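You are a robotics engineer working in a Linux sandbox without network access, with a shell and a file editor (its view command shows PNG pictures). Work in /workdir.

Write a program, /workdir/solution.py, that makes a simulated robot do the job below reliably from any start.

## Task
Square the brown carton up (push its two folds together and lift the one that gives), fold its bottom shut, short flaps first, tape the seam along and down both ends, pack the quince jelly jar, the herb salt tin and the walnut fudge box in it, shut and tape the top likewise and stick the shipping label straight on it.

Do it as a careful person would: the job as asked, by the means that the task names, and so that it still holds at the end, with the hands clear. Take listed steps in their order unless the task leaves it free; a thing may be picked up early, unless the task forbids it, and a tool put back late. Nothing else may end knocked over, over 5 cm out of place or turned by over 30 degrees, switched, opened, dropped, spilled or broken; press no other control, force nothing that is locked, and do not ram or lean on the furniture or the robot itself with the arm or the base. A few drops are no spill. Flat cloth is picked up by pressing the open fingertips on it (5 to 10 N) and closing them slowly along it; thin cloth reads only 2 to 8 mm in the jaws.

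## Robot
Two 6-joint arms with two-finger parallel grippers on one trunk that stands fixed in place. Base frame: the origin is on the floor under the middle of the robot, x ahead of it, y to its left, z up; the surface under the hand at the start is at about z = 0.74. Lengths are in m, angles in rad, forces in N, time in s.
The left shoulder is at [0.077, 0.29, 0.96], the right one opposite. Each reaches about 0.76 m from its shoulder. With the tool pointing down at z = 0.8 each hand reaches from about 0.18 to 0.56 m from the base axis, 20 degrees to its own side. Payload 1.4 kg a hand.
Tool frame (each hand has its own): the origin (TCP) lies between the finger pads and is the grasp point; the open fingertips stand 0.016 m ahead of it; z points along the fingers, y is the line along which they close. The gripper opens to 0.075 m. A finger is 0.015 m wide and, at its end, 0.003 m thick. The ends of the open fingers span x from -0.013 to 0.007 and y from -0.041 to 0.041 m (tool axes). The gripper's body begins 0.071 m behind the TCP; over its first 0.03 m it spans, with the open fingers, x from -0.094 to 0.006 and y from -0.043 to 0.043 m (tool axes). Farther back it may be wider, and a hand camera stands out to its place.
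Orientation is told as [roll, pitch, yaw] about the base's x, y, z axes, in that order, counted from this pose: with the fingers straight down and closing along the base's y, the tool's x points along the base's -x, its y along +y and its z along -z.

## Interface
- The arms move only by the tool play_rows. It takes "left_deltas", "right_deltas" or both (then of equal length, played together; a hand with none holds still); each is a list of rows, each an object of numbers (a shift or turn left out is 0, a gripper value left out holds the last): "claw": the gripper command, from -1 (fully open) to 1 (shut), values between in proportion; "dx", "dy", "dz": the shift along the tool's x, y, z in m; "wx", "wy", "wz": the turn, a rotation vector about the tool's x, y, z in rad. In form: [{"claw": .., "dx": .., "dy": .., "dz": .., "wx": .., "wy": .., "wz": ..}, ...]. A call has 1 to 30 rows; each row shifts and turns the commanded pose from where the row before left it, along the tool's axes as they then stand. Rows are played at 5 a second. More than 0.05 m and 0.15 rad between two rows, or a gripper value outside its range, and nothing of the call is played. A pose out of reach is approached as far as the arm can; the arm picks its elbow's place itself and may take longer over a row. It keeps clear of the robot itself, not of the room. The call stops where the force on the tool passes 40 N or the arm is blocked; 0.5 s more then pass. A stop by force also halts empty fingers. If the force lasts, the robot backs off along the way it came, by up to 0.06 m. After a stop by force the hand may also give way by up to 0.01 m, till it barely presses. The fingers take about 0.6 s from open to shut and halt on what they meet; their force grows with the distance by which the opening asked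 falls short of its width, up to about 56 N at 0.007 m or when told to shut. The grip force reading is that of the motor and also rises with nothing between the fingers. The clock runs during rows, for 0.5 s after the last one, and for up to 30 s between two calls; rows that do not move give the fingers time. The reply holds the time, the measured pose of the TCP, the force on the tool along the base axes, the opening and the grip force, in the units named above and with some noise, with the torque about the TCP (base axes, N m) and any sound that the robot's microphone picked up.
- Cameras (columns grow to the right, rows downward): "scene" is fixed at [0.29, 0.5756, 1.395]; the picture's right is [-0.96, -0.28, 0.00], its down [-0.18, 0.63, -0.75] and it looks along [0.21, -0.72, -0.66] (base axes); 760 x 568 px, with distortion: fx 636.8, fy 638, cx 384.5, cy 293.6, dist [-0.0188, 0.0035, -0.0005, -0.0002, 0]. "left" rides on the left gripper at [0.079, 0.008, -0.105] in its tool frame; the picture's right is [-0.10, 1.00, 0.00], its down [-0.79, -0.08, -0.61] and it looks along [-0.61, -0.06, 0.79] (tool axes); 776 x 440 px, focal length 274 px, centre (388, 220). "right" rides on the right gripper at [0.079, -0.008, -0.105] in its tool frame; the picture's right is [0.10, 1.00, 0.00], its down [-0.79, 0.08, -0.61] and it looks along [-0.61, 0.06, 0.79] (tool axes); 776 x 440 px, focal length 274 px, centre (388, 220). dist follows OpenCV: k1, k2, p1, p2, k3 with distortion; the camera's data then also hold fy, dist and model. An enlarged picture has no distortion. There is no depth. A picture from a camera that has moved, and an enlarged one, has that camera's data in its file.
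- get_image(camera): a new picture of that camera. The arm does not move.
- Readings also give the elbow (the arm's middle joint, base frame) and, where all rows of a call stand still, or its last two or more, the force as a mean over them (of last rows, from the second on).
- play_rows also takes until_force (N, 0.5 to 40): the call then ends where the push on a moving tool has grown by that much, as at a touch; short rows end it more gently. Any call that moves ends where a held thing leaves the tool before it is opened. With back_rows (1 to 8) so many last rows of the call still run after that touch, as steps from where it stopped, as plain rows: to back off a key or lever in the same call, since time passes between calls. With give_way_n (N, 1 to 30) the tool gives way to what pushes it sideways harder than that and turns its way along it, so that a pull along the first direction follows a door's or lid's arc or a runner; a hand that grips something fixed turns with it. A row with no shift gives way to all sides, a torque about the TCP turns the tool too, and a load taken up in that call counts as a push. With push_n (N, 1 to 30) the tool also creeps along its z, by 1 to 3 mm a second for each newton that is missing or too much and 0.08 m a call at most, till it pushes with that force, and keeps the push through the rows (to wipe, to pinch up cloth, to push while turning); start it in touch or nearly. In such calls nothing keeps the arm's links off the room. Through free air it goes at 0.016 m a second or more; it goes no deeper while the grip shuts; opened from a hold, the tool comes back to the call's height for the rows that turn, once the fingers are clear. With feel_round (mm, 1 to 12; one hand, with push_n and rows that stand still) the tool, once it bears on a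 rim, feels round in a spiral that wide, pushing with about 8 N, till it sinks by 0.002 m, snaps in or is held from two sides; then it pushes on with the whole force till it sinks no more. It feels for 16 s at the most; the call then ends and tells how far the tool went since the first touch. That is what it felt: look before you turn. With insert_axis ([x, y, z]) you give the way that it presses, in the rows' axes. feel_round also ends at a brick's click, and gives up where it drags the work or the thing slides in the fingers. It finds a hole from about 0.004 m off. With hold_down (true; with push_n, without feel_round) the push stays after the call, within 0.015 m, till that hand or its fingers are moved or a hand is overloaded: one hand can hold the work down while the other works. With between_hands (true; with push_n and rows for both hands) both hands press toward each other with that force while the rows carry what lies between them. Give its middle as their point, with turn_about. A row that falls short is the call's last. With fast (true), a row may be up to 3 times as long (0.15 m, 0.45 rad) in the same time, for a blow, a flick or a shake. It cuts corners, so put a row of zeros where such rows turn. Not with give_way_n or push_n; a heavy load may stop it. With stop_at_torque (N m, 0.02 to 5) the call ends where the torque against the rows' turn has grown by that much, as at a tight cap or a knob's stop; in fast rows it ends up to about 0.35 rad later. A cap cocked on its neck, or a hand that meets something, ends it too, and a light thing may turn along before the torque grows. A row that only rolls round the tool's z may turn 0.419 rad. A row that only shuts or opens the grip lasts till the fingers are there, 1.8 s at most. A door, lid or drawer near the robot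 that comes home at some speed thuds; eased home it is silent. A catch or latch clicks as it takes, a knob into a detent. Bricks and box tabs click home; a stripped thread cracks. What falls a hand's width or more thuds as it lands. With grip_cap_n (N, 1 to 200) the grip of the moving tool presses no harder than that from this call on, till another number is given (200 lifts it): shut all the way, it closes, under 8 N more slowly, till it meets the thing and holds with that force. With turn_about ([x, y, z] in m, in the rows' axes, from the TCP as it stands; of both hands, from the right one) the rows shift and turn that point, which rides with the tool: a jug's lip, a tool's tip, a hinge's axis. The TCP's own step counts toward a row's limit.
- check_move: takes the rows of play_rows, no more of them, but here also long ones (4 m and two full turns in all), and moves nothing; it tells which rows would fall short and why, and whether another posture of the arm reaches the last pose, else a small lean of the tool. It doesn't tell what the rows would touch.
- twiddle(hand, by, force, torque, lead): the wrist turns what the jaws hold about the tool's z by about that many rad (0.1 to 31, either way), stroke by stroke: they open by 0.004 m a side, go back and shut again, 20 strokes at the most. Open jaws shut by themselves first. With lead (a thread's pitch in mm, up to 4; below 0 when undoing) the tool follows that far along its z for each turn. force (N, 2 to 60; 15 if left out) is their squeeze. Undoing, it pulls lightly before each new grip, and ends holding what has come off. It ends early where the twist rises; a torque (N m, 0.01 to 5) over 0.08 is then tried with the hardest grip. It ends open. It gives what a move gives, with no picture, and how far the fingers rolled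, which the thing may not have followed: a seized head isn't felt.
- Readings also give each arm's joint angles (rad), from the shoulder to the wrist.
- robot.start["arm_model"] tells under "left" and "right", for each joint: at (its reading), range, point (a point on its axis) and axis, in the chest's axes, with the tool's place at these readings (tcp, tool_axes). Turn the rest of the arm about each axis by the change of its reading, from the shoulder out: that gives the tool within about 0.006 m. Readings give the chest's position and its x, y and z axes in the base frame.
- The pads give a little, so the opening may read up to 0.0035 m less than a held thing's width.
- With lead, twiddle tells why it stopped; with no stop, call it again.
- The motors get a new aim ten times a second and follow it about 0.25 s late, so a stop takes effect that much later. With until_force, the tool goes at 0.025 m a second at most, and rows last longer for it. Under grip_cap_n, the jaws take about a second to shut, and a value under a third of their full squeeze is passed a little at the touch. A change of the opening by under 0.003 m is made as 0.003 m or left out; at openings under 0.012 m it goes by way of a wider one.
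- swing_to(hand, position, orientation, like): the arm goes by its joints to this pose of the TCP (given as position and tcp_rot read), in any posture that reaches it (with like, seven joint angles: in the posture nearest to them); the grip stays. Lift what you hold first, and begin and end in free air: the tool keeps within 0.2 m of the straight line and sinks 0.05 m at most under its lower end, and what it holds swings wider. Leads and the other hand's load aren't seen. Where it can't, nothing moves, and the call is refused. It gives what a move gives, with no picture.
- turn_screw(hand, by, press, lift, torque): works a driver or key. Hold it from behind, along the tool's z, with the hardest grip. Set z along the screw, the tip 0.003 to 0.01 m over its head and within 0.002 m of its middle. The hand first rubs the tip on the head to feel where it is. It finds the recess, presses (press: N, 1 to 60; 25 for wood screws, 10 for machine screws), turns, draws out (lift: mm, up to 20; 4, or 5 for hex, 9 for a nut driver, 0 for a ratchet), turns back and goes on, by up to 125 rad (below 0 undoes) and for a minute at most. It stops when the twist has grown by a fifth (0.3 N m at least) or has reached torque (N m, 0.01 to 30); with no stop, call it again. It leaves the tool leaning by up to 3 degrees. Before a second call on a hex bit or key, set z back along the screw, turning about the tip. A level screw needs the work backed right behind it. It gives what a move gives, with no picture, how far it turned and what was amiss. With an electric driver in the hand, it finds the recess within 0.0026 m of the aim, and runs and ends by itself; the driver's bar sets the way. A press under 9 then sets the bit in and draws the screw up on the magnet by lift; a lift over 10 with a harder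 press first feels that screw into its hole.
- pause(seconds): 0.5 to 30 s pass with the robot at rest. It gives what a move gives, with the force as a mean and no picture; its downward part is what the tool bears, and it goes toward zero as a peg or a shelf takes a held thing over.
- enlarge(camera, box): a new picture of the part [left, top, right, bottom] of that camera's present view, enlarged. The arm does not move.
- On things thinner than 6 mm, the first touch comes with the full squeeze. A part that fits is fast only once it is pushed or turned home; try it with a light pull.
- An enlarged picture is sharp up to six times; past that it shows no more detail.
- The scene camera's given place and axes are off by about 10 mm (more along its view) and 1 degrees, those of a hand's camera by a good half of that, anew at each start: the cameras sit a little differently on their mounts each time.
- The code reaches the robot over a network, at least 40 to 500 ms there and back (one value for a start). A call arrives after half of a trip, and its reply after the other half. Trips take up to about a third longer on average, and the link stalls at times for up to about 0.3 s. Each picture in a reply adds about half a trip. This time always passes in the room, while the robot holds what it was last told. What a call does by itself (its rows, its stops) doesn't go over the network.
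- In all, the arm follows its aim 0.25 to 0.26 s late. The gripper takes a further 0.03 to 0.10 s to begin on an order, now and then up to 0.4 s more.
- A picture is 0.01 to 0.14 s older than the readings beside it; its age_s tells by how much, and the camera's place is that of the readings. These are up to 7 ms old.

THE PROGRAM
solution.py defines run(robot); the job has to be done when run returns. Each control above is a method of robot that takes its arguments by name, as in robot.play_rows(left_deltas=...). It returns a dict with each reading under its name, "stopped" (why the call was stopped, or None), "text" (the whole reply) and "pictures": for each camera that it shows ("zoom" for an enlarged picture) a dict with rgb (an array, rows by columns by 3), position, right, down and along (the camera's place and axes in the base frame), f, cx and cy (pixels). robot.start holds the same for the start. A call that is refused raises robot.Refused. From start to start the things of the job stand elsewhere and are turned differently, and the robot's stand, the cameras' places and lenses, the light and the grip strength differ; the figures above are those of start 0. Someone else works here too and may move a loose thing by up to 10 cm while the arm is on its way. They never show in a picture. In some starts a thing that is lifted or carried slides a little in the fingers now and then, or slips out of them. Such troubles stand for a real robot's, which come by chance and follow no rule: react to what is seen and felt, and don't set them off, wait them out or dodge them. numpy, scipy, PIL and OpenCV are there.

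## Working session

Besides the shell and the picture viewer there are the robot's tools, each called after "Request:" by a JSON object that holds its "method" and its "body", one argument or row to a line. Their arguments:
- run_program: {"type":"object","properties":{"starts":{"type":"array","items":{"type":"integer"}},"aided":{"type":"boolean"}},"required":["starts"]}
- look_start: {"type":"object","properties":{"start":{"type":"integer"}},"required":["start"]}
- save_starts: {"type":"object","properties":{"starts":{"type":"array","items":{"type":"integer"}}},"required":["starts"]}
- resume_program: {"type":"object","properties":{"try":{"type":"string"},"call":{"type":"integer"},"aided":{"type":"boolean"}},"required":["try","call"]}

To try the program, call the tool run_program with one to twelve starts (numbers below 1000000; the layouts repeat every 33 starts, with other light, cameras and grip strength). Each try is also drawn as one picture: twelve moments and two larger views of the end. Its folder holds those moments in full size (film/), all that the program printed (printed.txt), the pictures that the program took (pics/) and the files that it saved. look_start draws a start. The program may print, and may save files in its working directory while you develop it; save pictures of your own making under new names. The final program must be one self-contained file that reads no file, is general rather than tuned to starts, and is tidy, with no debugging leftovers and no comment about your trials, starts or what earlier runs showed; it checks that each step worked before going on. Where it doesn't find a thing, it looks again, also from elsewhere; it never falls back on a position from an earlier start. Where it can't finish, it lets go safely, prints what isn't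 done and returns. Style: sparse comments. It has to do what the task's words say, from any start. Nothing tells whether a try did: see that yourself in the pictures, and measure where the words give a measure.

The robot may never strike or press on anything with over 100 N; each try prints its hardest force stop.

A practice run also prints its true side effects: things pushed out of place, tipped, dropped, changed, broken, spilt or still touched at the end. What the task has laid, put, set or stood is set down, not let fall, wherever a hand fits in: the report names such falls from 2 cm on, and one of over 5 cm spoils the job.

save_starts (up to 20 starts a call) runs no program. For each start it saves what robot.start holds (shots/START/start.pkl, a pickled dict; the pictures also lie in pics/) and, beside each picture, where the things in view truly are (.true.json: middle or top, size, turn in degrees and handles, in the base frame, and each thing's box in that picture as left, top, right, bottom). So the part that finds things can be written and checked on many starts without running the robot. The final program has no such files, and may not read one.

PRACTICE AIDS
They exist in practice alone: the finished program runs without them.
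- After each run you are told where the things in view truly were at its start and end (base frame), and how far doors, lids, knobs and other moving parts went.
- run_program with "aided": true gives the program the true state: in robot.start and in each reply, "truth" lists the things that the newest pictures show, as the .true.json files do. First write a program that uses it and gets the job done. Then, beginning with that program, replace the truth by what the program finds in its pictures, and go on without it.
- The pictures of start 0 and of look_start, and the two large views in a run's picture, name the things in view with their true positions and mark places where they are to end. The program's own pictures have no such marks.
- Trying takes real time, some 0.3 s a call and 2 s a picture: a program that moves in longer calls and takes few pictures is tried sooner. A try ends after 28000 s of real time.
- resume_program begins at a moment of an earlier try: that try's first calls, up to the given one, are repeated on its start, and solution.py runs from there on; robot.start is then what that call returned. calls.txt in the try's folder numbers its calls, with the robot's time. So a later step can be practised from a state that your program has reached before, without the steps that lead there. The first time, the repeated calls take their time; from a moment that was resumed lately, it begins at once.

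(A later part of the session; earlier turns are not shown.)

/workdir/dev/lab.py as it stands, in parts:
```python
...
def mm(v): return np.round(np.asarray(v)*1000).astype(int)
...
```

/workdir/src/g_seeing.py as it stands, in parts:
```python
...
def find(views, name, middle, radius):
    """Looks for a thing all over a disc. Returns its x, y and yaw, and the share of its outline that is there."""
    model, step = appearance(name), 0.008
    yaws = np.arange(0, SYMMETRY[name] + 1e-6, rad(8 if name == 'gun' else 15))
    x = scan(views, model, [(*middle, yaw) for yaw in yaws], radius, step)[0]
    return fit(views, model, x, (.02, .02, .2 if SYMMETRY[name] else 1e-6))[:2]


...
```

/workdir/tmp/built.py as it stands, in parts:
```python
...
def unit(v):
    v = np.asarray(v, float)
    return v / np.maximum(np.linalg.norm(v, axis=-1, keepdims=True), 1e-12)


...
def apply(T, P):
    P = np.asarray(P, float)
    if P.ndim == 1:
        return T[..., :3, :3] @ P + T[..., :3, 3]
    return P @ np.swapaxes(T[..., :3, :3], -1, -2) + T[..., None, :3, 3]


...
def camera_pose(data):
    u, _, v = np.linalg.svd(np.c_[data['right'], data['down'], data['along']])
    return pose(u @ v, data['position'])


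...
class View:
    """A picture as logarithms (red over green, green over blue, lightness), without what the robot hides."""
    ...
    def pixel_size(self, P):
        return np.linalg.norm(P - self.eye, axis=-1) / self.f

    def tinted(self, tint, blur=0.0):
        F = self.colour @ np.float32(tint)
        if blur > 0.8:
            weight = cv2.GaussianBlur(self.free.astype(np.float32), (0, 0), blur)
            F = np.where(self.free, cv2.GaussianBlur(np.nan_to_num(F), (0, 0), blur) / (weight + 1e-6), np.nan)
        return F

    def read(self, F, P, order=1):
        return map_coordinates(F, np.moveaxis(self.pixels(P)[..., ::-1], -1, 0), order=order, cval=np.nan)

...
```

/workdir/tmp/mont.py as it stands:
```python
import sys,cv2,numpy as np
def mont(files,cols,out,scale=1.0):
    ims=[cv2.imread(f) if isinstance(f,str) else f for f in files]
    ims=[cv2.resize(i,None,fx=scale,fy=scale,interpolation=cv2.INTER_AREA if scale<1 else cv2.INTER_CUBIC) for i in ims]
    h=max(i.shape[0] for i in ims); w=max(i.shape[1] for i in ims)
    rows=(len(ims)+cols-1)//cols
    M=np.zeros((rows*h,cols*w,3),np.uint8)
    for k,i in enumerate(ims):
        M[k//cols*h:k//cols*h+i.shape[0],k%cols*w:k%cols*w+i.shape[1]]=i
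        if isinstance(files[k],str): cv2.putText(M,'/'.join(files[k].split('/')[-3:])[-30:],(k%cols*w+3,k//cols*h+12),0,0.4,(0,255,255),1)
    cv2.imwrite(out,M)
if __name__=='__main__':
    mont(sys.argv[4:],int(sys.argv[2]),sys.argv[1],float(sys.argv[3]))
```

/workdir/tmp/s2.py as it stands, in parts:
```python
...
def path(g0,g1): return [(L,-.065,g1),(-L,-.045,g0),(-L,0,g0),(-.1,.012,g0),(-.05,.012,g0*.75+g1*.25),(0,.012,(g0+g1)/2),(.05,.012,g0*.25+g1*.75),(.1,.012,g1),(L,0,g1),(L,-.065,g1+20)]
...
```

View /workdir/runs/088_start109/film.png

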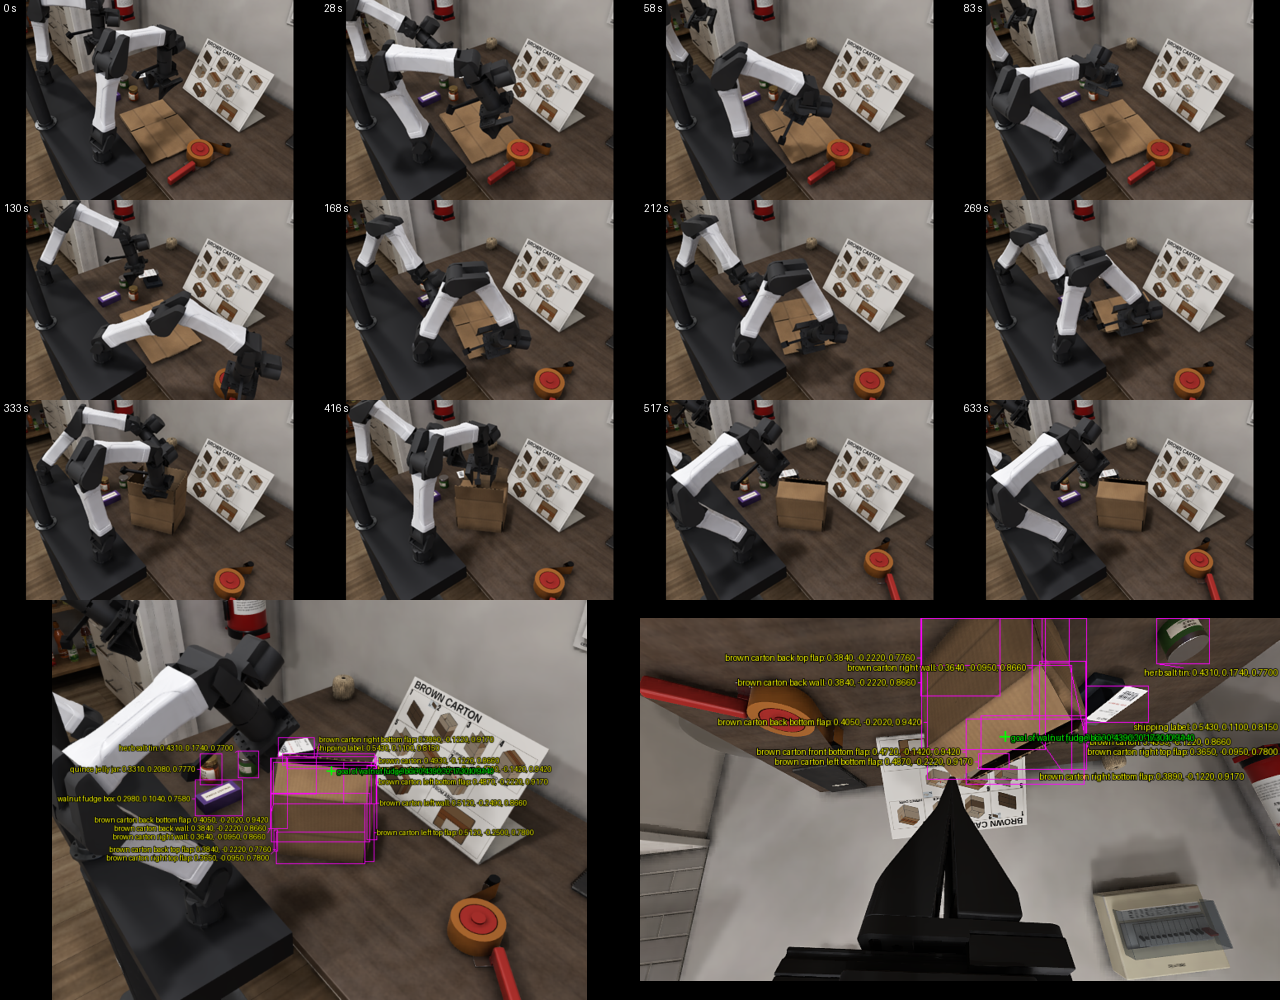

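```bash
cd /workdir; sed -n 335,372p runs/088_start109/calls.txt | cut -c1-220; ls runs/088_start109/pics | tail -60 | tr '\n' ' '; python - <<'EOF'
import cv2,sys
sys.path.insert(0,'tmp'); from mont import mont
ims=[]
for s in range(100,112):
    im=cv2.imread(f'runs/088_start{s}/film.png'); 
    import glob
    f=sorted(glob.glob(f'runs/088_start{s}/film/*.png'))[-1]; i=cv2.imread(f); print(s,i.shape)
    ims.append(f)
mont(ims,4,'tmp/m.png',0.6)
EOF
```

```text
335 556.5 s play_rows
336 557.9 s play_rows
337 558.8 s play_rows
338 560.3 s play_rows
339 561.8 s play_rows
340 563.7 s play_rows
341 565.2 s play_rows
342 565.4 s enlarge
343 565.7 s get_image
344 566.0 s get_image
345 567.7 s play_rows
346 569.2 s play_rows
347 570.1 s play_rows
348 571.6 s play_rows
349 573.0 s play_rows
350 574.9 s play_rows
351 576.4 s play_rows
352 577.9 s play_rows
353 579.4 s play_rows
354 580.3 s play_rows
355 581.8 s play_rows
356 583.3 s play_rows
357 585.2 s play_rows
358 586.7 s play_rows
359 586.9 s enlarge
360 587.3 s get_image
361 587.5 s get_image
362 589.3 s play_rows
363 590.8 s play_rows
364 591.6 s play_rows
365 593.1 s play_rows
366 594.6 s play_rows
367 596.5 s play_rows
368 598.0 s play_rows
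369 598.1 s enlarge
370 598.5 s get_image
371 598.8 s get_image
372 600.5 s play_rows
342_zoom.json 342_zoom.png 343_left.json 343_left.png 344_right.json 344_right.png 352_zoom.json 352_zoom.png 353_left.json 353_left.png 354_right.json 354_right.png 362_zoom.json 362_zoom.png 363_left.json 363_left.png 364_right.json 364_right.png 373_zoom.json 373_zoom.png 374_left.json 374_left.png 375_right.json 375_right.png 383_zoom.json 383_zoom.png 384_left.json 384_left.png 385_right.json 385_right.png 401_zoom.json 401_zoom.png 402_left.json 402_left.png 403_right.json 403_right.png 411_zoom.json 411_zoom.png 412_left.json 412_left.png 413_right.json 413_right.png 422_zoom.json 422_zoom.png 423_left.json 423_left.png 424_right.json 424_right.png 432_zoom.json 432_zoom.png 433_left.json 433_left.png 434_right.json 434_right.png 442_zoom.json 442_zoom.png 443_left.json 443_left.png 444_right.json 444_right.png 100 (400, 640, 3)
101 (400, 640, 3)
102 (400, 640, 3)
103 (400, 640, 3)
104 (400, 640, 3)
105 (400, 640, 3)
106 (400, 640, 3)
107 (400, 640, 3)
108 (400, 640, 3)
109 (400, 640, 3)
110 (400, 640, 3)
111 (400, 640, 3)
```

View /workdir/tmp/m.png

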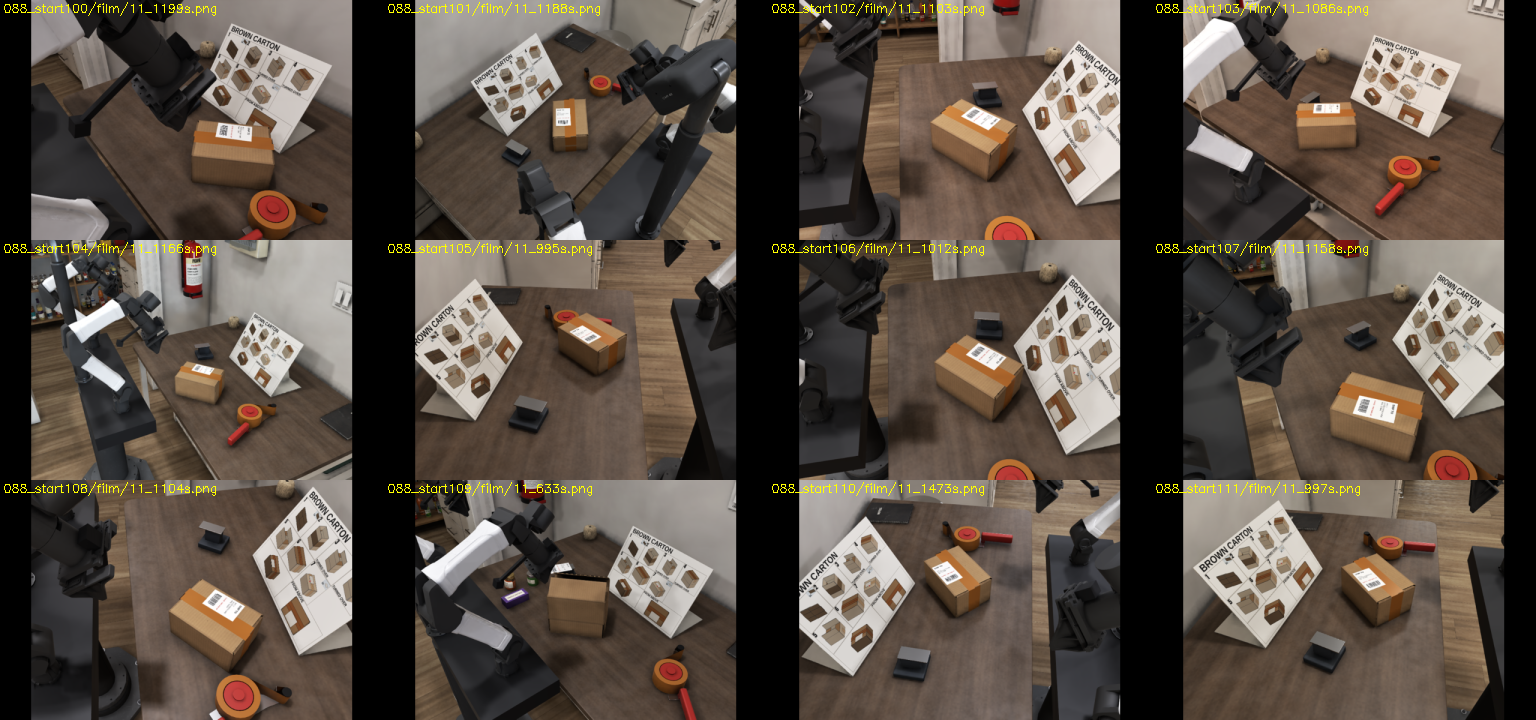

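```bash
cd /workdir; ls runs/088_start109/pics/*.png | sed 's/.*\///' | tail -62 | head -34 | tr '\n' ' '; echo; sed -n 255,305p runs/088_start109/calls.txt | cut -c1-150 | tr '\n' ';'; echo; grep -n -E "HITCH|thud|gun|FAILED" runs/085_start35/log.txt | cut -c1-200
```

```text
239_left.png 240_right.png 251_zoom.png 252_left.png 253_right.png 256_zoom.png 257_left.png 258_right.png 266_zoom.png 267_left.png 268_right.png 270_zoom.png 271_left.png 272_right.png 287_zoom.png 288_left.png 289_right.png 291_zoom.png 292_left.png 293_right.png 306_zoom.png 308_left.png 309_right.png 311_zoom.png 312_left.png 313_right.png 316_zoom.png 317_left.png 318_right.png 320_right.png 338_right.png 341_zoom.png 342_zoom.png 343_left.png 
255 437.8 s enlarge;256 438.1 s get_image;257 438.4 s get_image;258 440.6 s play_rows;259 441.6 s play_rows;260 442.8 s play_rows;261 443.9 s play_rows;262 445.6 s play_rows;263 447.1 s play_rows;264 451.2 s play_rows;265 455.9 s pause;266 458.2 s play_rows;267 459.8 s play_rows;268 461.4 s play_rows;269 461.6 s enlarge;270 461.9 s get_image;271 462.3 s get_image;272 466.5 s play_rows;273 466.8 s enlarge;274 467.1 s get_image;275 467.4 s get_image;276 468.9 s play_rows;277 472.8 s play_rows;278 473.0 s enlarge;279 473.3 s get_image;280 473.6 s get_image;281 479.2 s play_rows;282 479.4 s get_image;283 481.4 s play_rows;284 482.5 s play_rows;285 483.6 s play_rows;286 484.7 s play_rows;287 485.8 s play_rows;288 487.3 s play_rows;289 490.6 s play_rows;290 492.1 s play_rows;291 493.6 s play_rows;292 495.5 s play_rows;293 499.0 s play_rows;294 500.5 s play_rows;295 502.0 s play_rows;296 504.0 s play_rows;297 507.7 s play_rows;298 512.4 s play_rows;299 512.6 s get_image;300 517.4 s play_rows;301 517.6 s enlarge;302 518.1 s enlarge;303 518.5 s get_image;304 518.8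 s get_image;305 521.8 s play_rows;
2:  found box [ 0 -2] jar [ 0 -2] tin [0 0] gun [2 1] label [0 0] table [ 249 -875] 0.0 1.27 5
4:[47 104s] pick_up gun at [ 523 -534] moved [ 5 -2] err [ 6.8 -0.1] 0.5 tilt 0 1
5:[58 118s] put_down gun at [ 339 -637] moved [-1  3] err [ 7.9 -0.2] 1.0 tilt 0 1
15:[93 164s] HITCH the arm was stopped (stopped in row 4 (left hand): the force on the tool passed its limit at 40 N (the readings are from after the stop); the commanded pose is now the measured one)
16:[94 164s] (HITCH the arm was stopped (stopped in row 4 (left hand): the force on the tool passed its limit at 40 N (the readings are from after the stop); the commanded pose is now the measured one
59:[276 414s] pick_up gun at [ 335 -638] moved [-4 -1] err [ 4.1 -1.4] 1.1 tilt 0 1
108:[335 502s] put_down gun at [ 336 -638] moved [1 0] err [ 4.1 -0.7] 1.1 tilt 0 1
154:[527 790s] pick_up gun at [ 336 -639] moved [ 0 -1] err [ 4.  -1.7] 1.1 tilt 0 1
156:[533 799s] HITCH the arm was stopped (stopped in row 7 (right hand): the held thing left the tool; the commanded pose is now the measured one)
157:[534 799s] (HITCH the arm was stopped (stopped in row 7 (right hand): the held thing left the tool; the commanded pose is now the measured one)) [ 480 -201  795] yaw=132 up=-1.00 wall=92.3 bb=89 f
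162:  low r take the gun: m=0.42 z=[ 0.23  0.26 -0.94]
163:[559 834s] pick_up gun at [ 407 -637] moved [-30 -39] err [ 3.1 -0.2] 1.7 tilt 0 2
164:  low r take the gun: m=-1.42 z=[ 0.32  0.12 -0.94]
167:[559 834s] HITCH the right hand finds no way to take the gun
168:[560 834s] (HITCH the right hand finds no way to take the gun) [ 480 -201  795] yaw=132 up=-1.00 wall=92.3 bb=90 fb=90 lb=90 rb=90 l:[47  3  3] e=[7 4 3] r:[-285  344  -35] e=[4 3 1]
170:[572 857s] pick_up gun at [ 414 -637] moved [7 1] err [9.6 0.3] 1.3 tilt 0 1
171:[581 869s] put_down gun at [ 357 -639] moved [-3  1] err [8.5 0.4] 1.7 tilt 0 1
175:[595 888s] pick_up gun at [ 353 -641] moved [-5 -2] err [ 4.  -1.4] 1.7 tilt 0 1
177:[599 894s] HITCH the arm was stopped (stopped in row 4 (right hand): the held thing left the tool; the commanded pose is now the measured one)
178:[600 894s] (HITCH the arm was stopped (stopped in row 4 (right hand): the held thing left the tool; the commanded pose is now the measured one)) [ 480 -201  795] yaw=132 up=-1.00 wall=92.3 bb=89 f
180:FAILED 8 the arm was stopped (stopped in row 4 (right hand): the held thing left the tool; the commanded pose is now the measured one)
```

```bash
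cd /workdir; grep -H -E "held thing left|thud" runs/08[3-7]*/log.txt | grep -v HITCH | cut -c1-170 | sed 's/the commanded pose is now the measured one//' | head -60
```

```text
runs/083_start38/log.txt:  TEXT 192 stopped in row 16 (left hand): the held thing left the tool; 
runs/083_start38/log.txt:  TEXT 219 stopped in row 4 (left hand): the held thing left the tool; 
runs/083_start38/log.txt:  TEXT 243 stopped in row 4 (left hand): the held thing left the tool; 
runs/083_start38/log.txt:FAILED 3 the arm was stopped (stopped in row 4 (left hand): the held thing left the tool; )
runs/083_start47/log.txt:  TEXT 104 stopped in row 4 (right hand): the held thing left the tool; 
runs/085_start35/log.txt:  TEXT 533 stopped in row 7 (right hand): the held thing left the tool; 
runs/085_start35/log.txt:  TEXT 599 stopped in row 4 (right hand): the held thing left the tool; 
runs/085_start35/log.txt:FAILED 8 the arm was stopped (stopped in row 4 (right hand): the held thing left the tool; )
runs/085_start40/log.txt:  TEXT 528 stopped in row 7 (right hand): the held thing left the tool; 
runs/085_start50/log.txt:  TEXT 426 stopped in row 7 (right hand): the held thing left the tool; 
runs/085_start51/log.txt:  TEXT 338 stopped in row 4 (right hand): the held thing left the tool; 
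runs/086_start45/log.txt:  TEXT 51 stopped in row 1 (right hand): the held thing left the tool; 
runs/087_start41/log.txt:  TEXT 130 stopped in row 4 (right hand): the held thing left the tool; 
runs/087_start53/log.txt:  TEXT 517 stopped in row 1 (left hand): the held thing left the tool; 
runs/087_start61/log.txt:  TEXT 370 stopped in row 4 (right hand): the held thing left the tool; 
runs/087_start62/log.txt:  TEXT 96 stopped in row 5 (right hand): the held thing left the tool; 
runs/087_start62/log.txt:  TEXT 332 stopped in row 1 (right hand): the held thing left the tool; 
runs/087_start62/log.txt:  TEXT 355 stopped in row 6 (right hand): the held thing left the tool; 
runs/087_start64/log.txt:  TEXT 119 stopped in row 3 (right hand): the held thing left the tool; 
```

```bash
cd /workdir; ls runs/085_start35/pics/*.png | tail -8 | tr '\n' ' '; python tmp/mont.py tmp/m.png 3 0.7 $(ls runs/085_start35/pics/*.png | tail -6) runs/088_start109/pics/320_right.png runs/088_start109/pics/338_right.png runs/088_start109/pics/341_zoom.png
```

```text
runs/085_start35/pics/629_zoom.png runs/085_start35/pics/630_left.png runs/085_start35/pics/631_right.png runs/085_start35/pics/633_right.png runs/085_start35/pics/638_scene.png runs/085_start35/pics/647_zoom.png runs/085_start35/pics/648_left.png runs/085_start35/pics/649_right.png 
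```

View /workdir/tmp/m.png

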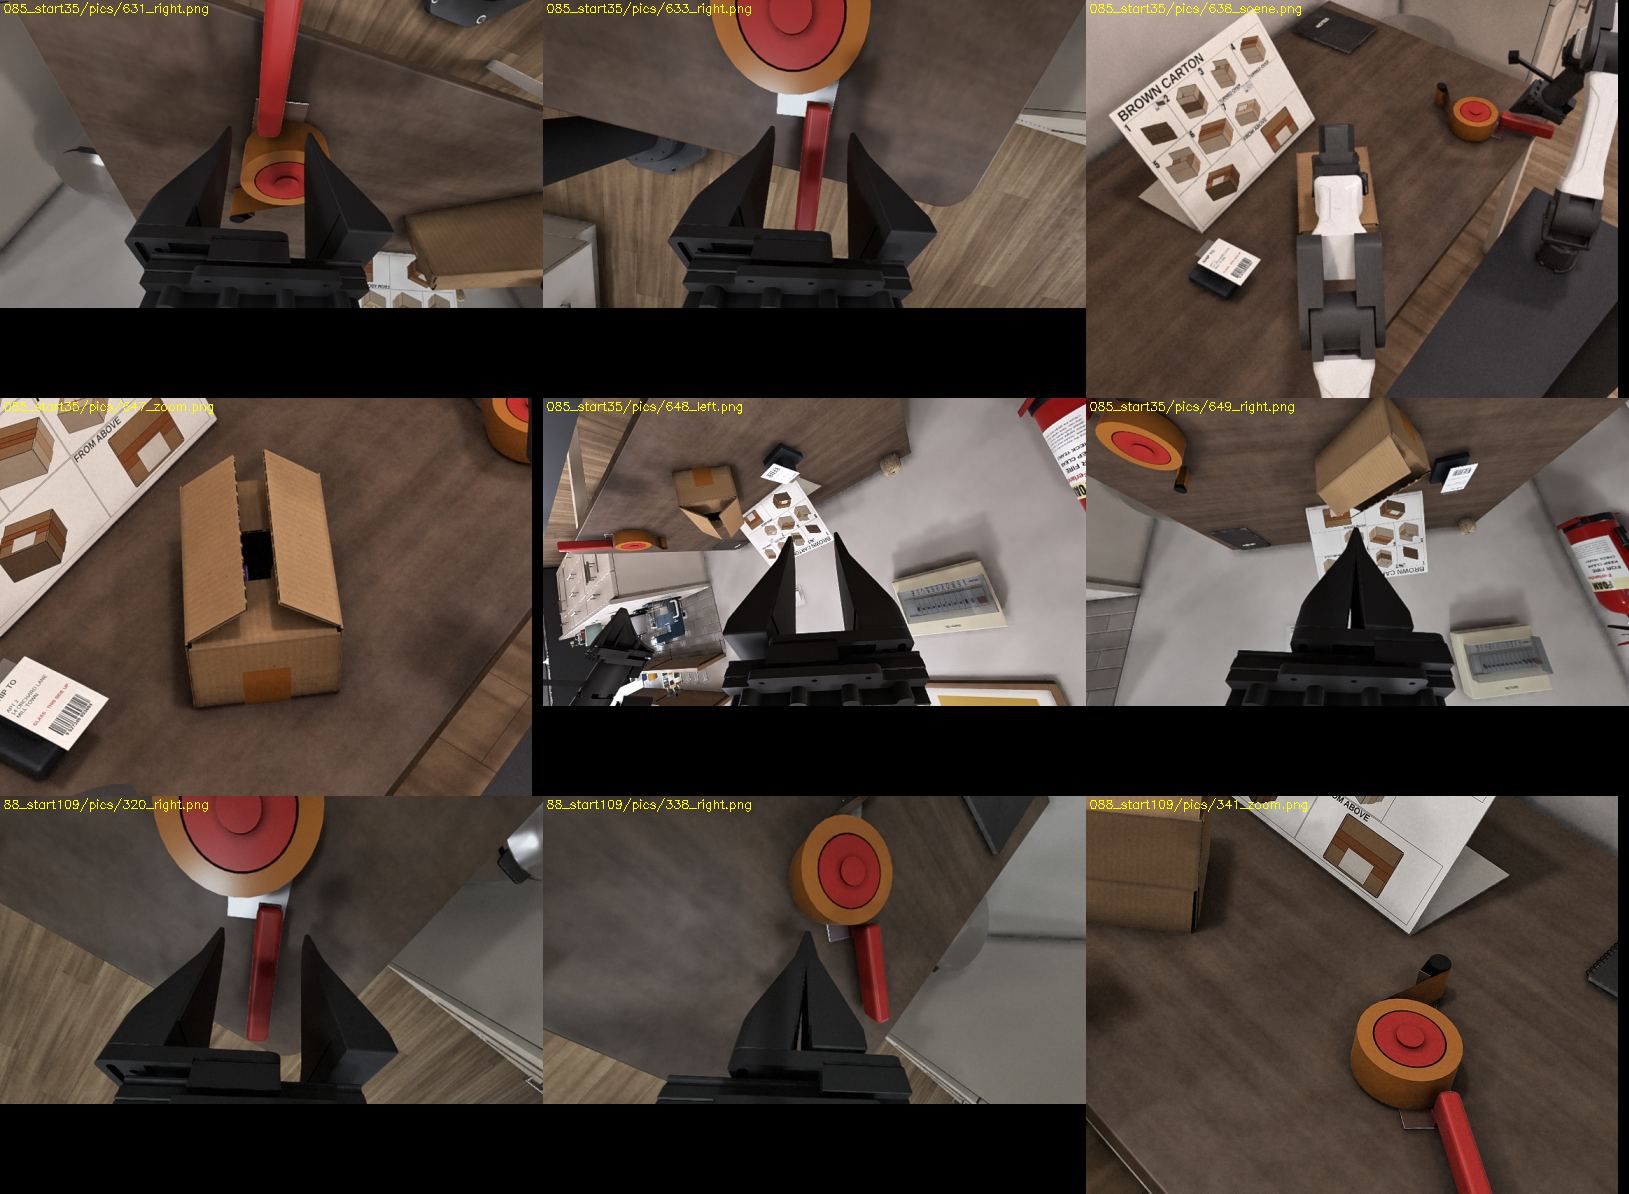

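```bash
cd /workdir; cat tmp/p1.py tmp/p2.py; cat tmp/dall.py; cat runs/088_start109/pics/338_right.json | head -c 900; cat > tmp/t40.py <<'EOF'
import sys,json; sys.path.insert(0,'/workdir/dev')
from lab import *
def load(f):
    d=json.load(open(f+'.json')); d['rgb']=cv2.imread(f+'.png')[...,::-1].copy(); return View('right',d,camera_pose(d),[])
v=[load('runs/088_start109/pics/338_right')]
x,s=find(v,'gun',(.38,-.62),.2); print(mm(x[:2]),deg(x[2]),s)
v=[load('runs/088_start109/pics/320_right')]
x,s=find(v,'gun',(.38,-.62),.2); print(mm(x[:2]),deg(x[2]),s)
EOF
python tmp/t40.py
```

```text
import sys,os; os.environ['DRY']='1'; sys.path.insert(0,'/workdir/dev')
from dry import Dummy
from lab import *
import lab
def rig(n=3,l=(0,0,0),r=(0,0,0)):
    g=Lab(Dummy(n)); g.survey()
    for h,w in zip(HANDS,(l,r)):
        o=rad(np.r_[0,0,0,w]); g[h].adjust(o,shift(fk(h,PLAIN)[:3,3]-fk(h,PLAIN+o)[:3,3])); g.robot.T[h]=g[h].read=REST[h]; g[h].sync()
    for k in GOODS: g.things.pop(k)
    g.note('gun',planar(.36,-.66,.3)); return g
if __name__=='__main__':
    OPT['why']=.6
    for l in (0,4):
        g=rig(l=(l,0,0)); g.believe(standing(*SPOT[True],upright=True).folded(0,0,80))
        try: bend_front_flap(g)
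        except Failed as e: print(e)
    g=rig(l=(7,-3,0),r=(-1,-4,0)); g.believe(standing(*SPOT[False]))
    try: fold_short_flaps(g)
    except Failed as e: print(e)
import sys; sys.path.insert(0,'/workdir/tmp')
from p1 import *
import io,contextlib
OPT['quiet']=True; OPT['why']=-9
def go(f,g):
    o=io.StringIO()
    try:
        with contextlib.redirect_stdout(o): f(g)
        return 'ok '+' '.join(l.strip().split(' z=')[0] for l in o.getvalue().split('\n') if 'CLOSE' in l or 'low' in l)[:150]
    except Failed as e: return 'FAIL '+str(e)
if __name__=='__main__':
  for up in (True,False):
    for dx,dy,dyaw in ((0,0,-13),(0,0,-9),(0,0,-5),(0,0,5),(0,0,9),(0,0,13),(.02,0,0),(-.02,0,0),(0,.02,0),(0,-.02,0)):
        c=standing(*np.add(SPOT[up],[dx,dy,rad(dyaw)]),upright=up); out=[]
        g=rig(); g.note('gun',planar(.36,-.66,.5)); g.believe(c.folded(45,45,88)); out.append(go(tape,g))
        if dyaw in(-13,13):
            for b in (24,45): g=rig(); g.believe(c.folded(45,b,88)); out.append(go(lambda g:shift_carton(g,SPOT[up]),g))
        print(up,dx,dy,dyaw,*out,sep=' | ')
"""dry runs over layouts: python tmp/dall.py steps(comma) layouts..."""
import sys,os; os.environ['DRY']='1'; os.environ['OMP_NUM_THREADS']='1'; os.environ['OPENBLAS_NUM_THREADS']='1'; sys.path.insert(0,'/workdir/dev')
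import io,contextlib,multiprocessing,traceback
from dry import Dummy
from lab import *
import lab
OPT['quiet']=True
def spy(name,f):
    o=getattr(lab,name)
    def w(*a,**k):
        r=o(*a,**k); t=f(r,*a)
        if t: print(' ',t)
        return r
    setattr(lab,name,w)
spy('slide_flat',lambda r,g,D:f"slide{mm(D[:2,3]-g.c0[:2,3])}{deg(wrap(heading(D[:3,0])-heading(g.c0[:3,0]))):.0f}")
spy('flat_goal',lambda r,g:setattr(g,'c0',g.carton.frame))
spy('put_down',lambda r,g,h,G:f"{g.cur}{mm(G[:2,3])}"+(f"{deg(heading(G[:3,0])):.0f}" if g.cur=='gun' else '') if caller(3)!='lay_strip' and caller(3)!='return_gun' else 0)
def one(n):
    f=io.StringIO(); t=time.time(); d=Dummy(n)
    with contextlib.redirect_stdout(f):
        try: start(d,eval(sys.argv[1]))
        except Exception: print('EXC',traceback.format_exc()[-400:])
    L=[]
    for l in f.getvalue().split('\n'):
        l=l.strip().split(' z=')[0]
        if l and l not in L and not any(k in l for k in os.environ.get('SKIP','zzz').split(',')): L.append(l)
    return f'{n} ({time.time()-t:.0f}s,{d.t:.0f}s): '+'; '.join(L)
with multiprocessing.Pool(2) as p:
    for r in p.imap(one,list(map(int,sys.argv[2:])) or range(33)): print(r[:420],flush=True)
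{"position": [0.3773, -0.5303, 0.9758], "right": [0.6737, -0.6341, 0.3795], "down": [-0.7249, -0.667, 0.1724], "along": [0.1437, -0.3912, -0.909], "f": 273.9, "cx": 388.0, "cy": 220.0, "age_s": 0.141}[ 479 -617] 59.141876828210165 0.7169811320754716
[ 360 -647] 34.10798603352344 0.7333333333333333
```

```bash
cd /workdir; for s in 100 101 102 104 107 108 110; do echo == $s; python - $s <<'EOF'
import sys
L=[l.split() for l in open(f'/workdir/runs/088_start{sys.argv[1]}/calls.txt') if l[0].isdigit()]
t=[float(l[1]) for l in L]
print([(L[i][0],round(t[i]),round(t[i]-t[i-1])) for i in range(1,len(t)) if t[i]-t[i-1]>10], 'pauses',[(l[0],l[1]) for l in L if l[3]=='pause'])
EOF
done; head -5 runs/088_start110/calls.txt
```

```text
== 100
[('46', 124, 33), ('57', 159, 20), ('111', 260, 18)] pauses [('167', '369.9'), ('184', '398.5'), ('233', '479.2'), ('455', '875.2'), ('490', '933.0')]
== 101
[('46', 104, 20)] pauses [('144', '268.5'), ('161', '294.9'), ('212', '370.8'), ('517', '895.2'), ('550', '947.0')]
== 102
[('46', 102, 20)] pauses [('147', '265.2'), ('164', '290.3'), ('212', '359.7'), ('512', '832.5'), ('547', '884.0')]
== 104
[('46', 116, 26), ('59', 143, 10)] pauses [('190', '355.2'), ('207', '382.9'), ('256', '461.7'), ('474', '838.7'), ('512', '899.3')]
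== 107
[('46', 102, 21)] pauses [('179', '327.9'), ('196', '352.6'), ('247', '425.7'), ('488', '827.4'), ('527', '881.3')]
== 108
[('46', 108, 21)] pauses [('156', '293.3'), ('171', '314.2'), ('188', '341.3'), ('238', '418.9'), ('457', '787.8'), ('494', '844.4')]
== 110
[('46', 121, 27), ('58', 149, 11), ('116', 254, 12)] pauses [('308', '603.7'), ('327', '635.3'), ('374', '718.2'), ('601', '1135.1'), ('634', '1192.5')]
1 0.2 s enlarge
2 3.3 s play_rows
3 6.9 s play_rows
4 7.2 s get_image
5 11.4 s play_rows
```

```bash
cd /workdir; for s in 101 102; do python - $s <<'EOF'
import sys,glob,os
L=[l.split() for l in open(f'/workdir/runs/088_start{sys.argv[1]}/calls.txt') if l[0].isdigit()]
P=sorted(glob.glob(f'/workdir/runs/088_start{sys.argv[1]}/pics/*.png')); C=[l for l in L if l[3] in('enlarge','get_image')]
print(len(P),len(C))
print(' '.join(f"{c[0]}:{os.path.basename(p)[:-4]}" for c,p in zip(C,P[-len(C):]) if 212<int(c[0])<420))
EOF
done
```

```text
187 184
216:250_zoom 217:251_left 218:252_right 220:255_zoom 221:256_left 222:257_right 225:260_zoom 226:261_left 227:262_right 229:264_right 283:322_right 284:323_zoom 285:324_left 286:325_zoom 287:326_left 289:328_right 299:339_zoom 300:340_left 301:341_right 303:343_zoom 304:344_left 305:345_right 311:351_zoom 312:352_left 313:353_right 315:356_right 371:415_right 372:416_zoom 373:417_left 374:418_zoom 375:419_left 378:422_right 382:426_zoom 383:427_left 394:439_zoom 395:440_left 396:441_right 399:444_zoom 400:445_left 401:446_right 403:448_right 410:456_zoom 411:457_left 412:458_right 414:460_left
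183 180
216:251_zoom 217:252_left 218:253_right 220:255_zoom 221:256_left 222:257_right 228:264_zoom 229:265_left 230:266_right 232:268_right 289:329_right 290:330_zoom 291:331_left 292:332_zoom 293:333_left 302:342_zoom 303:343_left 304:344_right 306:347_zoom 307:348_left 308:349_right 311:352_zoom 312:353_left 313:354_right 315:356_right 373:417_right 374:418_zoom 375:419_left 376:420_zoom 377:421_left 379:423_right 382:426_zoom 383:427_left 384:428_right 395:440_zoom 396:441_left 397:442_right 400:445_zoom 401:446_left 402:447_right 404:449_right 412:458_zoom 413:459_left 414:460_right 416:462_left
```

```bash
cd /workdir; A=runs/088_start101/pics; B=runs/088_start102/pics; python tmp/mont.py tmp/m.png 4 0.55 $A/325_zoom.png $A/326_left.png $A/328_right.png $A/343_zoom.png $A/418_zoom.png $A/419_left.png $A/422_right.png $A/426_zoom.png $B/332_zoom.png $B/333_left.png $B/342_zoom.png $B/344_right.png $B/420_zoom.png $B/421_left.png $B/423_right.png $B/426_zoom.png
```

```text
(no output)
```

View /workdir/tmp/m.png

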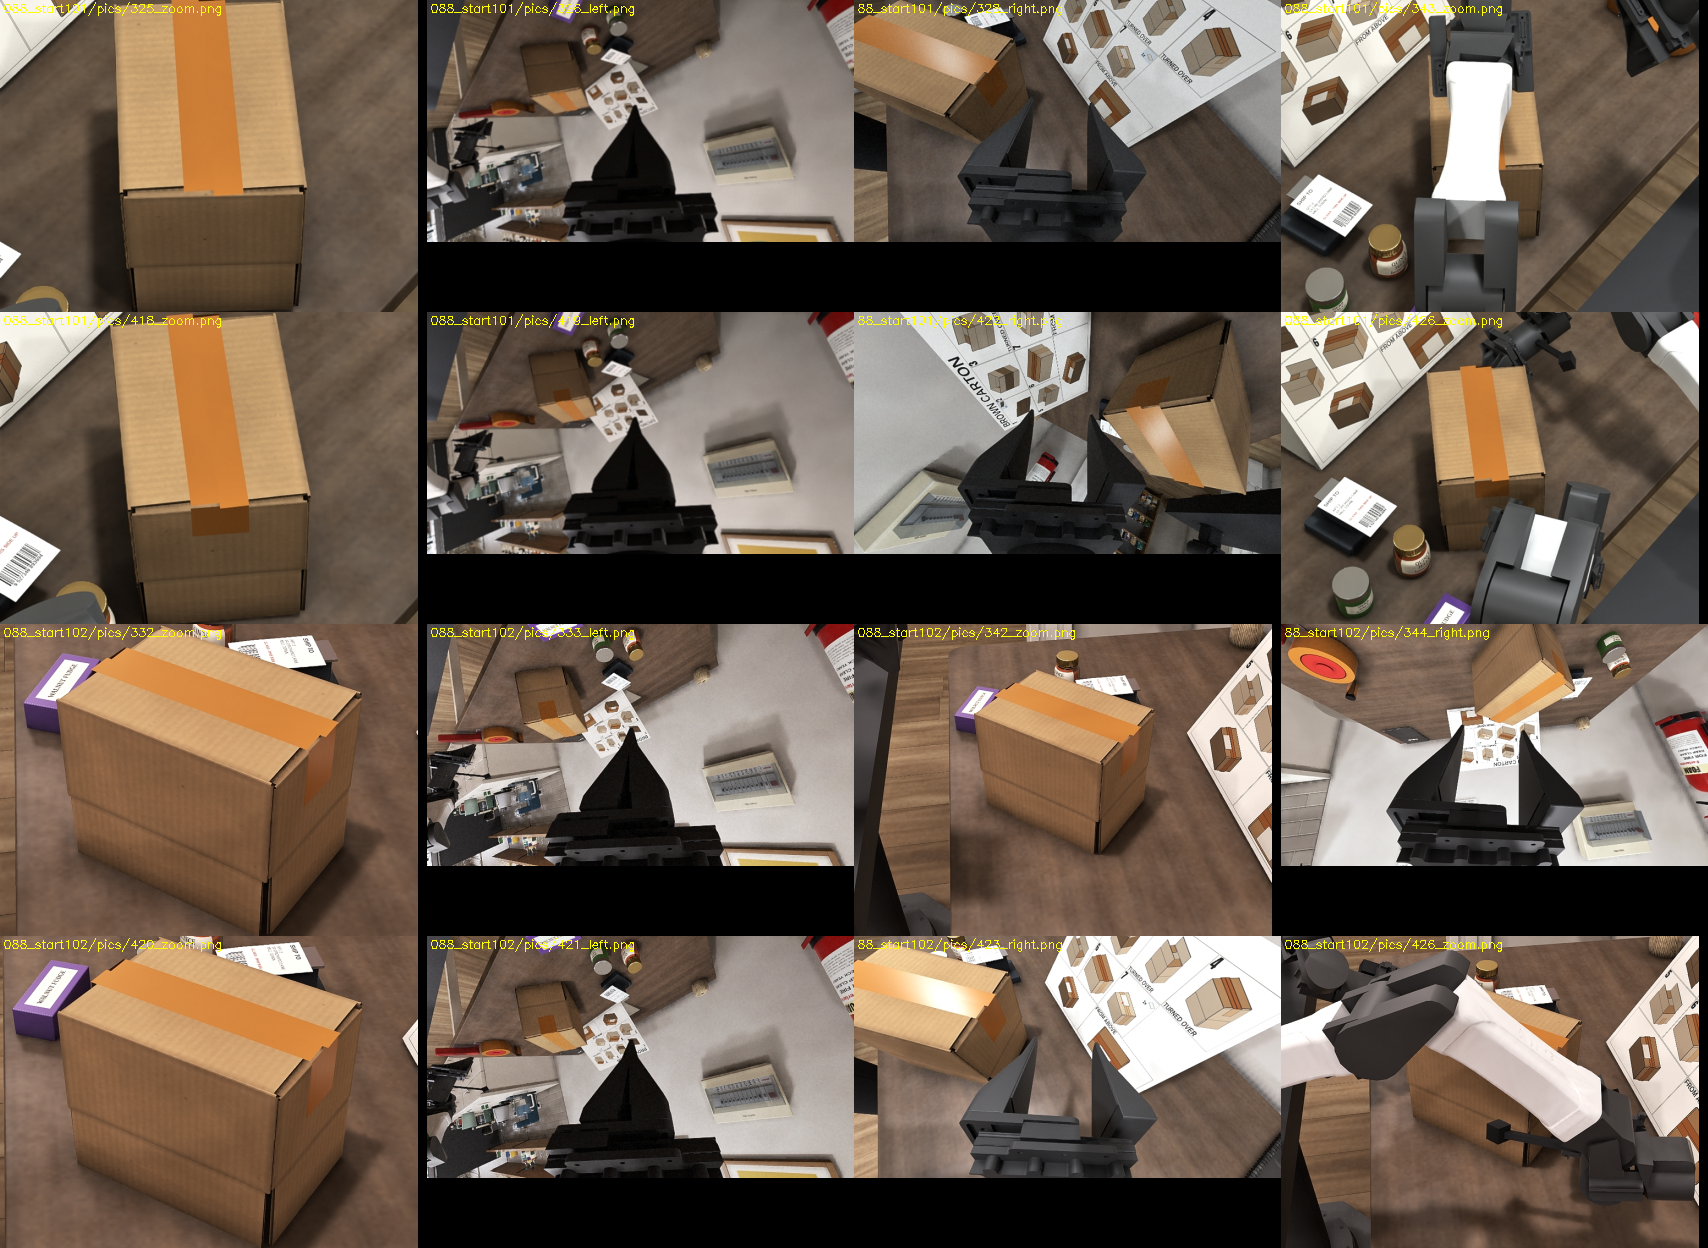

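```bash
cd /workdir; cat > tmp/t41.py <<'EOF'
import sys,glob; sys.path.insert(0,'/workdir/dev')
from lab import *
import lab
rows=[]; 
for run in sorted(glob.glob(sys.argv[1])):
    out=[]; ims=[]
    for f in sorted(glob.glob(run+'/tape_*_6_*.pkl')):
        views,F,lengths,c=pickle.load(open(f,'rb'))
        way=1 if lengths[0]<-.01 else -1
        d=np.arange(2,80,1)/1000; L=way*(d-.025)
        along,across=np.meshgrid(L,(-.055,.055,-.008,0,.008)); P=apply(F,np.stack([along,across,0*along],-1)); best=None
        for v in views:
            k=unit(v.eye-F[:3,3])@F[:3,2]
            if k>.3:
                red=v.read(v.tinted((1,0,0),1),P); r=np.nanmean(red[2:],0)-np.fmin(*red[:2])
                if np.isfinite(r).mean()>.9:
                    s=np.nancumsum(r-np.nanmedian(r[8:25])/2); q=k/v.pixel_size(F[:3,3])
                    if best is None or q>best[0]: best=(q,d[s.argmax()]*1000,v.camera[0],np.nanmedian(r[8:25]))
        out.append(f"{f.split('_')[2]}{'near' if way>0 else 'far'}:"+(f'{best[1]:.0f}{best[2]}' if best and best[3]>.12 else '?'))
    print(run[-8:],*out)
EOF
python tmp/t41.py 'runs/08[57]_*' 2>/dev/null; grep -n -A45 "MARK ready0" runs/087_start52/log.txt | cut -c1-150
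```

```text
_start33 267near:61l 267far:59r 522near:79l 522far:79r
_start35 342near:60s 342far:60r
_start36
_start37 345near:61l 345far:60r 597near:79l 597far:79r
_start39 299near:61s 299far:61r 601near:79s 601far:79r
_start40 306near:41l 306far:66r 720near:64l 720far:79r
_start41 301near:66l 301far:60r
_start42 398near:66l 398far:61r 664near:79l 664far:79r
_start43
_start45 282near:61l 282far:60r 576near:79l 576far:79r
_start50 310near:63l 310far:64r 588near:79l 588far:79r
_start51
_start41 341near:67l 341far:59r 628near:79l 628far:79r
_start43 365near:69l 365far:64r 624near:79l 624far:79r
_start52 272near:63l 272far:62r 533near:79l 533far:79r
_start53 416near:59s 416far:62r 702near:79s 702far:79r
_start56 293near:59s 293far:62r 553near:79s 553far:79r
_start59 280near:67l 280far:? 563near:79l 563far:79r
_start60 284near:63l 284far:60r
_start61 317near:61s 317far:61r 595near:79s 595far:79r
_start62 275near:62l 275far:64r 579near:79l 579far:79r
_start63 268near:62l 268far:60r 523near:79l 523far:79r
_start64 299near:63l 299far:61r 653near:79l 653far:79r
_start65 293near:61s 293far:60r 645near:79s 645far:79r
48:MARK ready0 call 215
49-   216 [-135.  -48.   84.    0.    0.] at [-133    0  -46] w 21.6 F [-5. -1. -2.] 
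50-   217 [-120.5  -48.    84.     1.5    0. ] at [-119   -2  -46] w 21.6 F [-6. -2. -1.] 
51-  TEXT 218 heard: rip
52-   218 [-120.5  -48.    84.     5.5    0.5] at [-122   -3  -45] w 21.6 F [-8. -1. -4.] 
53-  TEXT 219 heard: rip
54-   219 [-120.5  -35.    84.     5.5    0.8] at [-122   -3  -31] w 21.6 F [-6.  0. -8.] 
55-  TEXT 220 heard: rip
56-   220 [-120.5  -22.    84.     5.5    0.8] at [-122   -3  -19] w 21.6 F [-4.  1. -8.] 
57-   221 [-120.5   -8.    84.     5.5    0.8] at [-122   -4   -3] w 21.6 F [-1.  3. -7.] 
58-   222 [-120.5   -8.    84.     1.5    0.5] at [-118   -2   -3] w 21.6 F [ 3.  3. -7.] 
59-   223 [-118.5    6.    84.     1.5    0.3] at [-113   -1    6] w 21.6 F [ 3.  3. -8.] 
60-   224 [-110.     9.    83.     1.5   -0.5] at [-97  -5  12] w 21.9 F [-5. -3.  0.] 
61-  TEXT 225 heard: rip
62-   225 [-110.     8.4   82.     2.7   -5. ] at [-91  -7  14] w 21.6 F [-4. -2.  4.] 
63-   226 [-110.     9.    82.     1.    -0.5] at [-91  -3  11] w 21.6 F [-2. -0. -5.] 
64-   227 [-97.  13.  80.   1.   0.] at [-84  -2  14] w 21.6 F [-4. -1.  0.] 
65-   228 [-97.   12.   80.    0.5  -6. ] at [-89  -3  13] w 21.6 F [-3. -1.  4.] 
66-  TEXT 229 heard: rip
67-   229 [-70.   12.   74.    0.5  -6. ] at [-69   1  13] w 21.6 F [-3. -1.  3.] 
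68-  TEXT 235 heard: rip
69-   235 [ 0.  12.  56.   0.5 -6. ] at [ 8 -5 13] w 21.6 F [-0. -2.  3.] 
70-  TEXT 236 heard: rip
71-   236 [50.  12.  48.   0.5 -6. ] at [54 -6 14] w 21.6 F [-1.  0.  4.] 
72-  TEXT 237 heard: rip
73-   237 [98.  12.  43.   0.5 -6. ] at [100  -4  14] w 21.6 F [-2.  3. -1.] 
74-   238 [100.   12.   42.    0.5  -2. ] at [104  -5  13] w 21.6 F [-1. -0.  1.] 
75-   239 [110.    8.4  42.    0.   -1.5] at [117  -6   5] w 21.6 F [-2.  2. -7.] 
76-   240 [110.    8.4  42.   -1.8  -5. ] at [120  -1  -4] w 21.6 F [-1.  1. -4.] 
77-   241 [111.   9.  41.   0.  -1.] at [118  -3   5] w 21.6 F [-0.  0. -2.] 
78-   242 [121.5   3.   39.    0.   -0.3] at [123  -2   1] w 21.6 F [ 1.  1. -2.] 
79-   243 [120.5  -9.   36.   -1.   -0.3] at [122   1 -11] w 21.6 F [ 1. -0. -2.] 
80-  TEXT 244 heard: rip
81-   244 [120.5  -9.   36.   -5.5  -0.5] at [122  -1  -9] w 21.6 F [ 4. -0. -2.] 
82-  TEXT 245 heard: rip
83-   245 [120.5 -22.   31.   -5.5  -0.8] at [122   2 -25] w 21.6 F [ 5. -2. -0.] 
84-   246 [120.5 -33.   30.   -5.5  -0.8] at [118   4 -31] w 21.6 F [ 4.  0. -1.] 
85-  TEXT 247 heard: rip
86-   247 [120.5 -43.   30.   -5.5  -0.8] at [118   3 -40] w 21.6 F [ 5.  1. -1.] 
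87-   248 [120.5 -46.   38.   -4.5  -0.3] at [117   1 -40] w 21.6 F [ 4.  0. -6.] 
88-   249 [120.5 -46.   44.   -4.5  -0.3] at [117   1 -43] w 21.6 F [ 4. -0. -7.] 
89-  TEXT 250 heard: snap
90-   250 [120.5 -46.   50.   -4.5  -0.3] at [117   2 -43] w 21.6 F [ 6.  0. -8.] 
91-   251 [120.5 -46.   50.    0.    0. ] at [118   2 -43] w 21.6 F [ 1. -0. -7.] 
92-   252 [145.5 -46.   50.    0.    0. ] at [145   2 -47] w 21.6 F [-2.  3. -8.] 
93-[253 448s] (cut) [ 444 -174  866] yaw=137 up=-1.00 wall=88.0 bb=90 fb=90 lb=90 rb=90 l:[ 63 -57   6] e=[1 5 6] r:[148  -2 -47] e=[ 0  2 -1]
```

```bash
cd /workdir; cat > tmp/pics.py <<'EOF'
import sys,glob,os
L=[l.split() for l in open(f'/workdir/runs/{sys.argv[1]}/calls.txt') if l[0].isdigit()]
P=sorted(glob.glob(f'/workdir/runs/{sys.argv[1]}/pics/*.png')); C=[l for l in L if l[3] in('enlarge','get_image')]
print(' '.join(f"{c[0]}@{float(c[1]):.0f}:{os.path.basename(p)[:-4]}" for c,p in zip(C,P[-len(C):]) if int(sys.argv[2])<int(c[0])<int(sys.argv[3])))
EOF
python tmp/pics.py 088_start110 55 310
```

```text
57@138:072_right 59@149:075_left 68@165:085_left 70@169:088_zoom 71@170:089_left 72@170:090_right 79@183:098_zoom 80@184:099_left 81@184:100_right 83@189:102_zoom 84@190:103_left 85@190:105_right 89@196:109_left 93@202:114_left 97@208:118_left 101@214:123_left 113@240:137_zoom 114@241:138_left 115@241:139_right 117@254:142_zoom 118@255:143_left 127@269:153_zoom 128@269:154_left 129@270:155_right 131@275:157_zoom 132@275:158_left 133@276:159_right 148@306:176_zoom 149@306:177_left 150@307:178_right 152@314:180_zoom 153@314:181_left 154@315:182_right 169@345:199_zoom 170@346:200_left 171@346:201_right 173@354:204_zoom 174@354:205_left 175@355:206_right 189@383:221_zoom 190@384:222_left 191@384:223_right 193@391:225_zoom 194@391:226_left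 202@403:235_zoom 203@404:236_left 204@405:237_right 206@409:239_zoom 207@410:240_left 208@410:241_right 223@440:258_zoom 224@441:259_left 225@441:260_right 227@448:262_zoom 228@449:263_left 229@449:264_right 244@479:280_zoom 245@480:281_left 246@480:282_right 248@490:285_zoom 249@490:286_left 258@506:295_zoom 259@506:296_left 260@507:297_right 262@512:299_zoom 263@512:300_left 264@512:301_right 280@546:319_zoom 281@547:320_left 282@547:321_right 284@555:323_zoom 285@555:324_left 286@556:325_right 288@560:327_right 297@583:337_zoom 298@584:338_left 299@584:339_right 301@589:341_zoom 302@590:342_left 303@590:343_right
```

```bash
cd /workdir; A=runs/088_start110/pics; python tmp/mont.py tmp/m.png 5 0.45 $(for n in 088 098 137 153 176 199 221 235 258 280 295 319; do echo $A/${n}_zoom.png; done) $(for n in 109 114 118 123 159 178 201 260; do ls $A/${n}_*.png; done)
```

```text
(no output)
```

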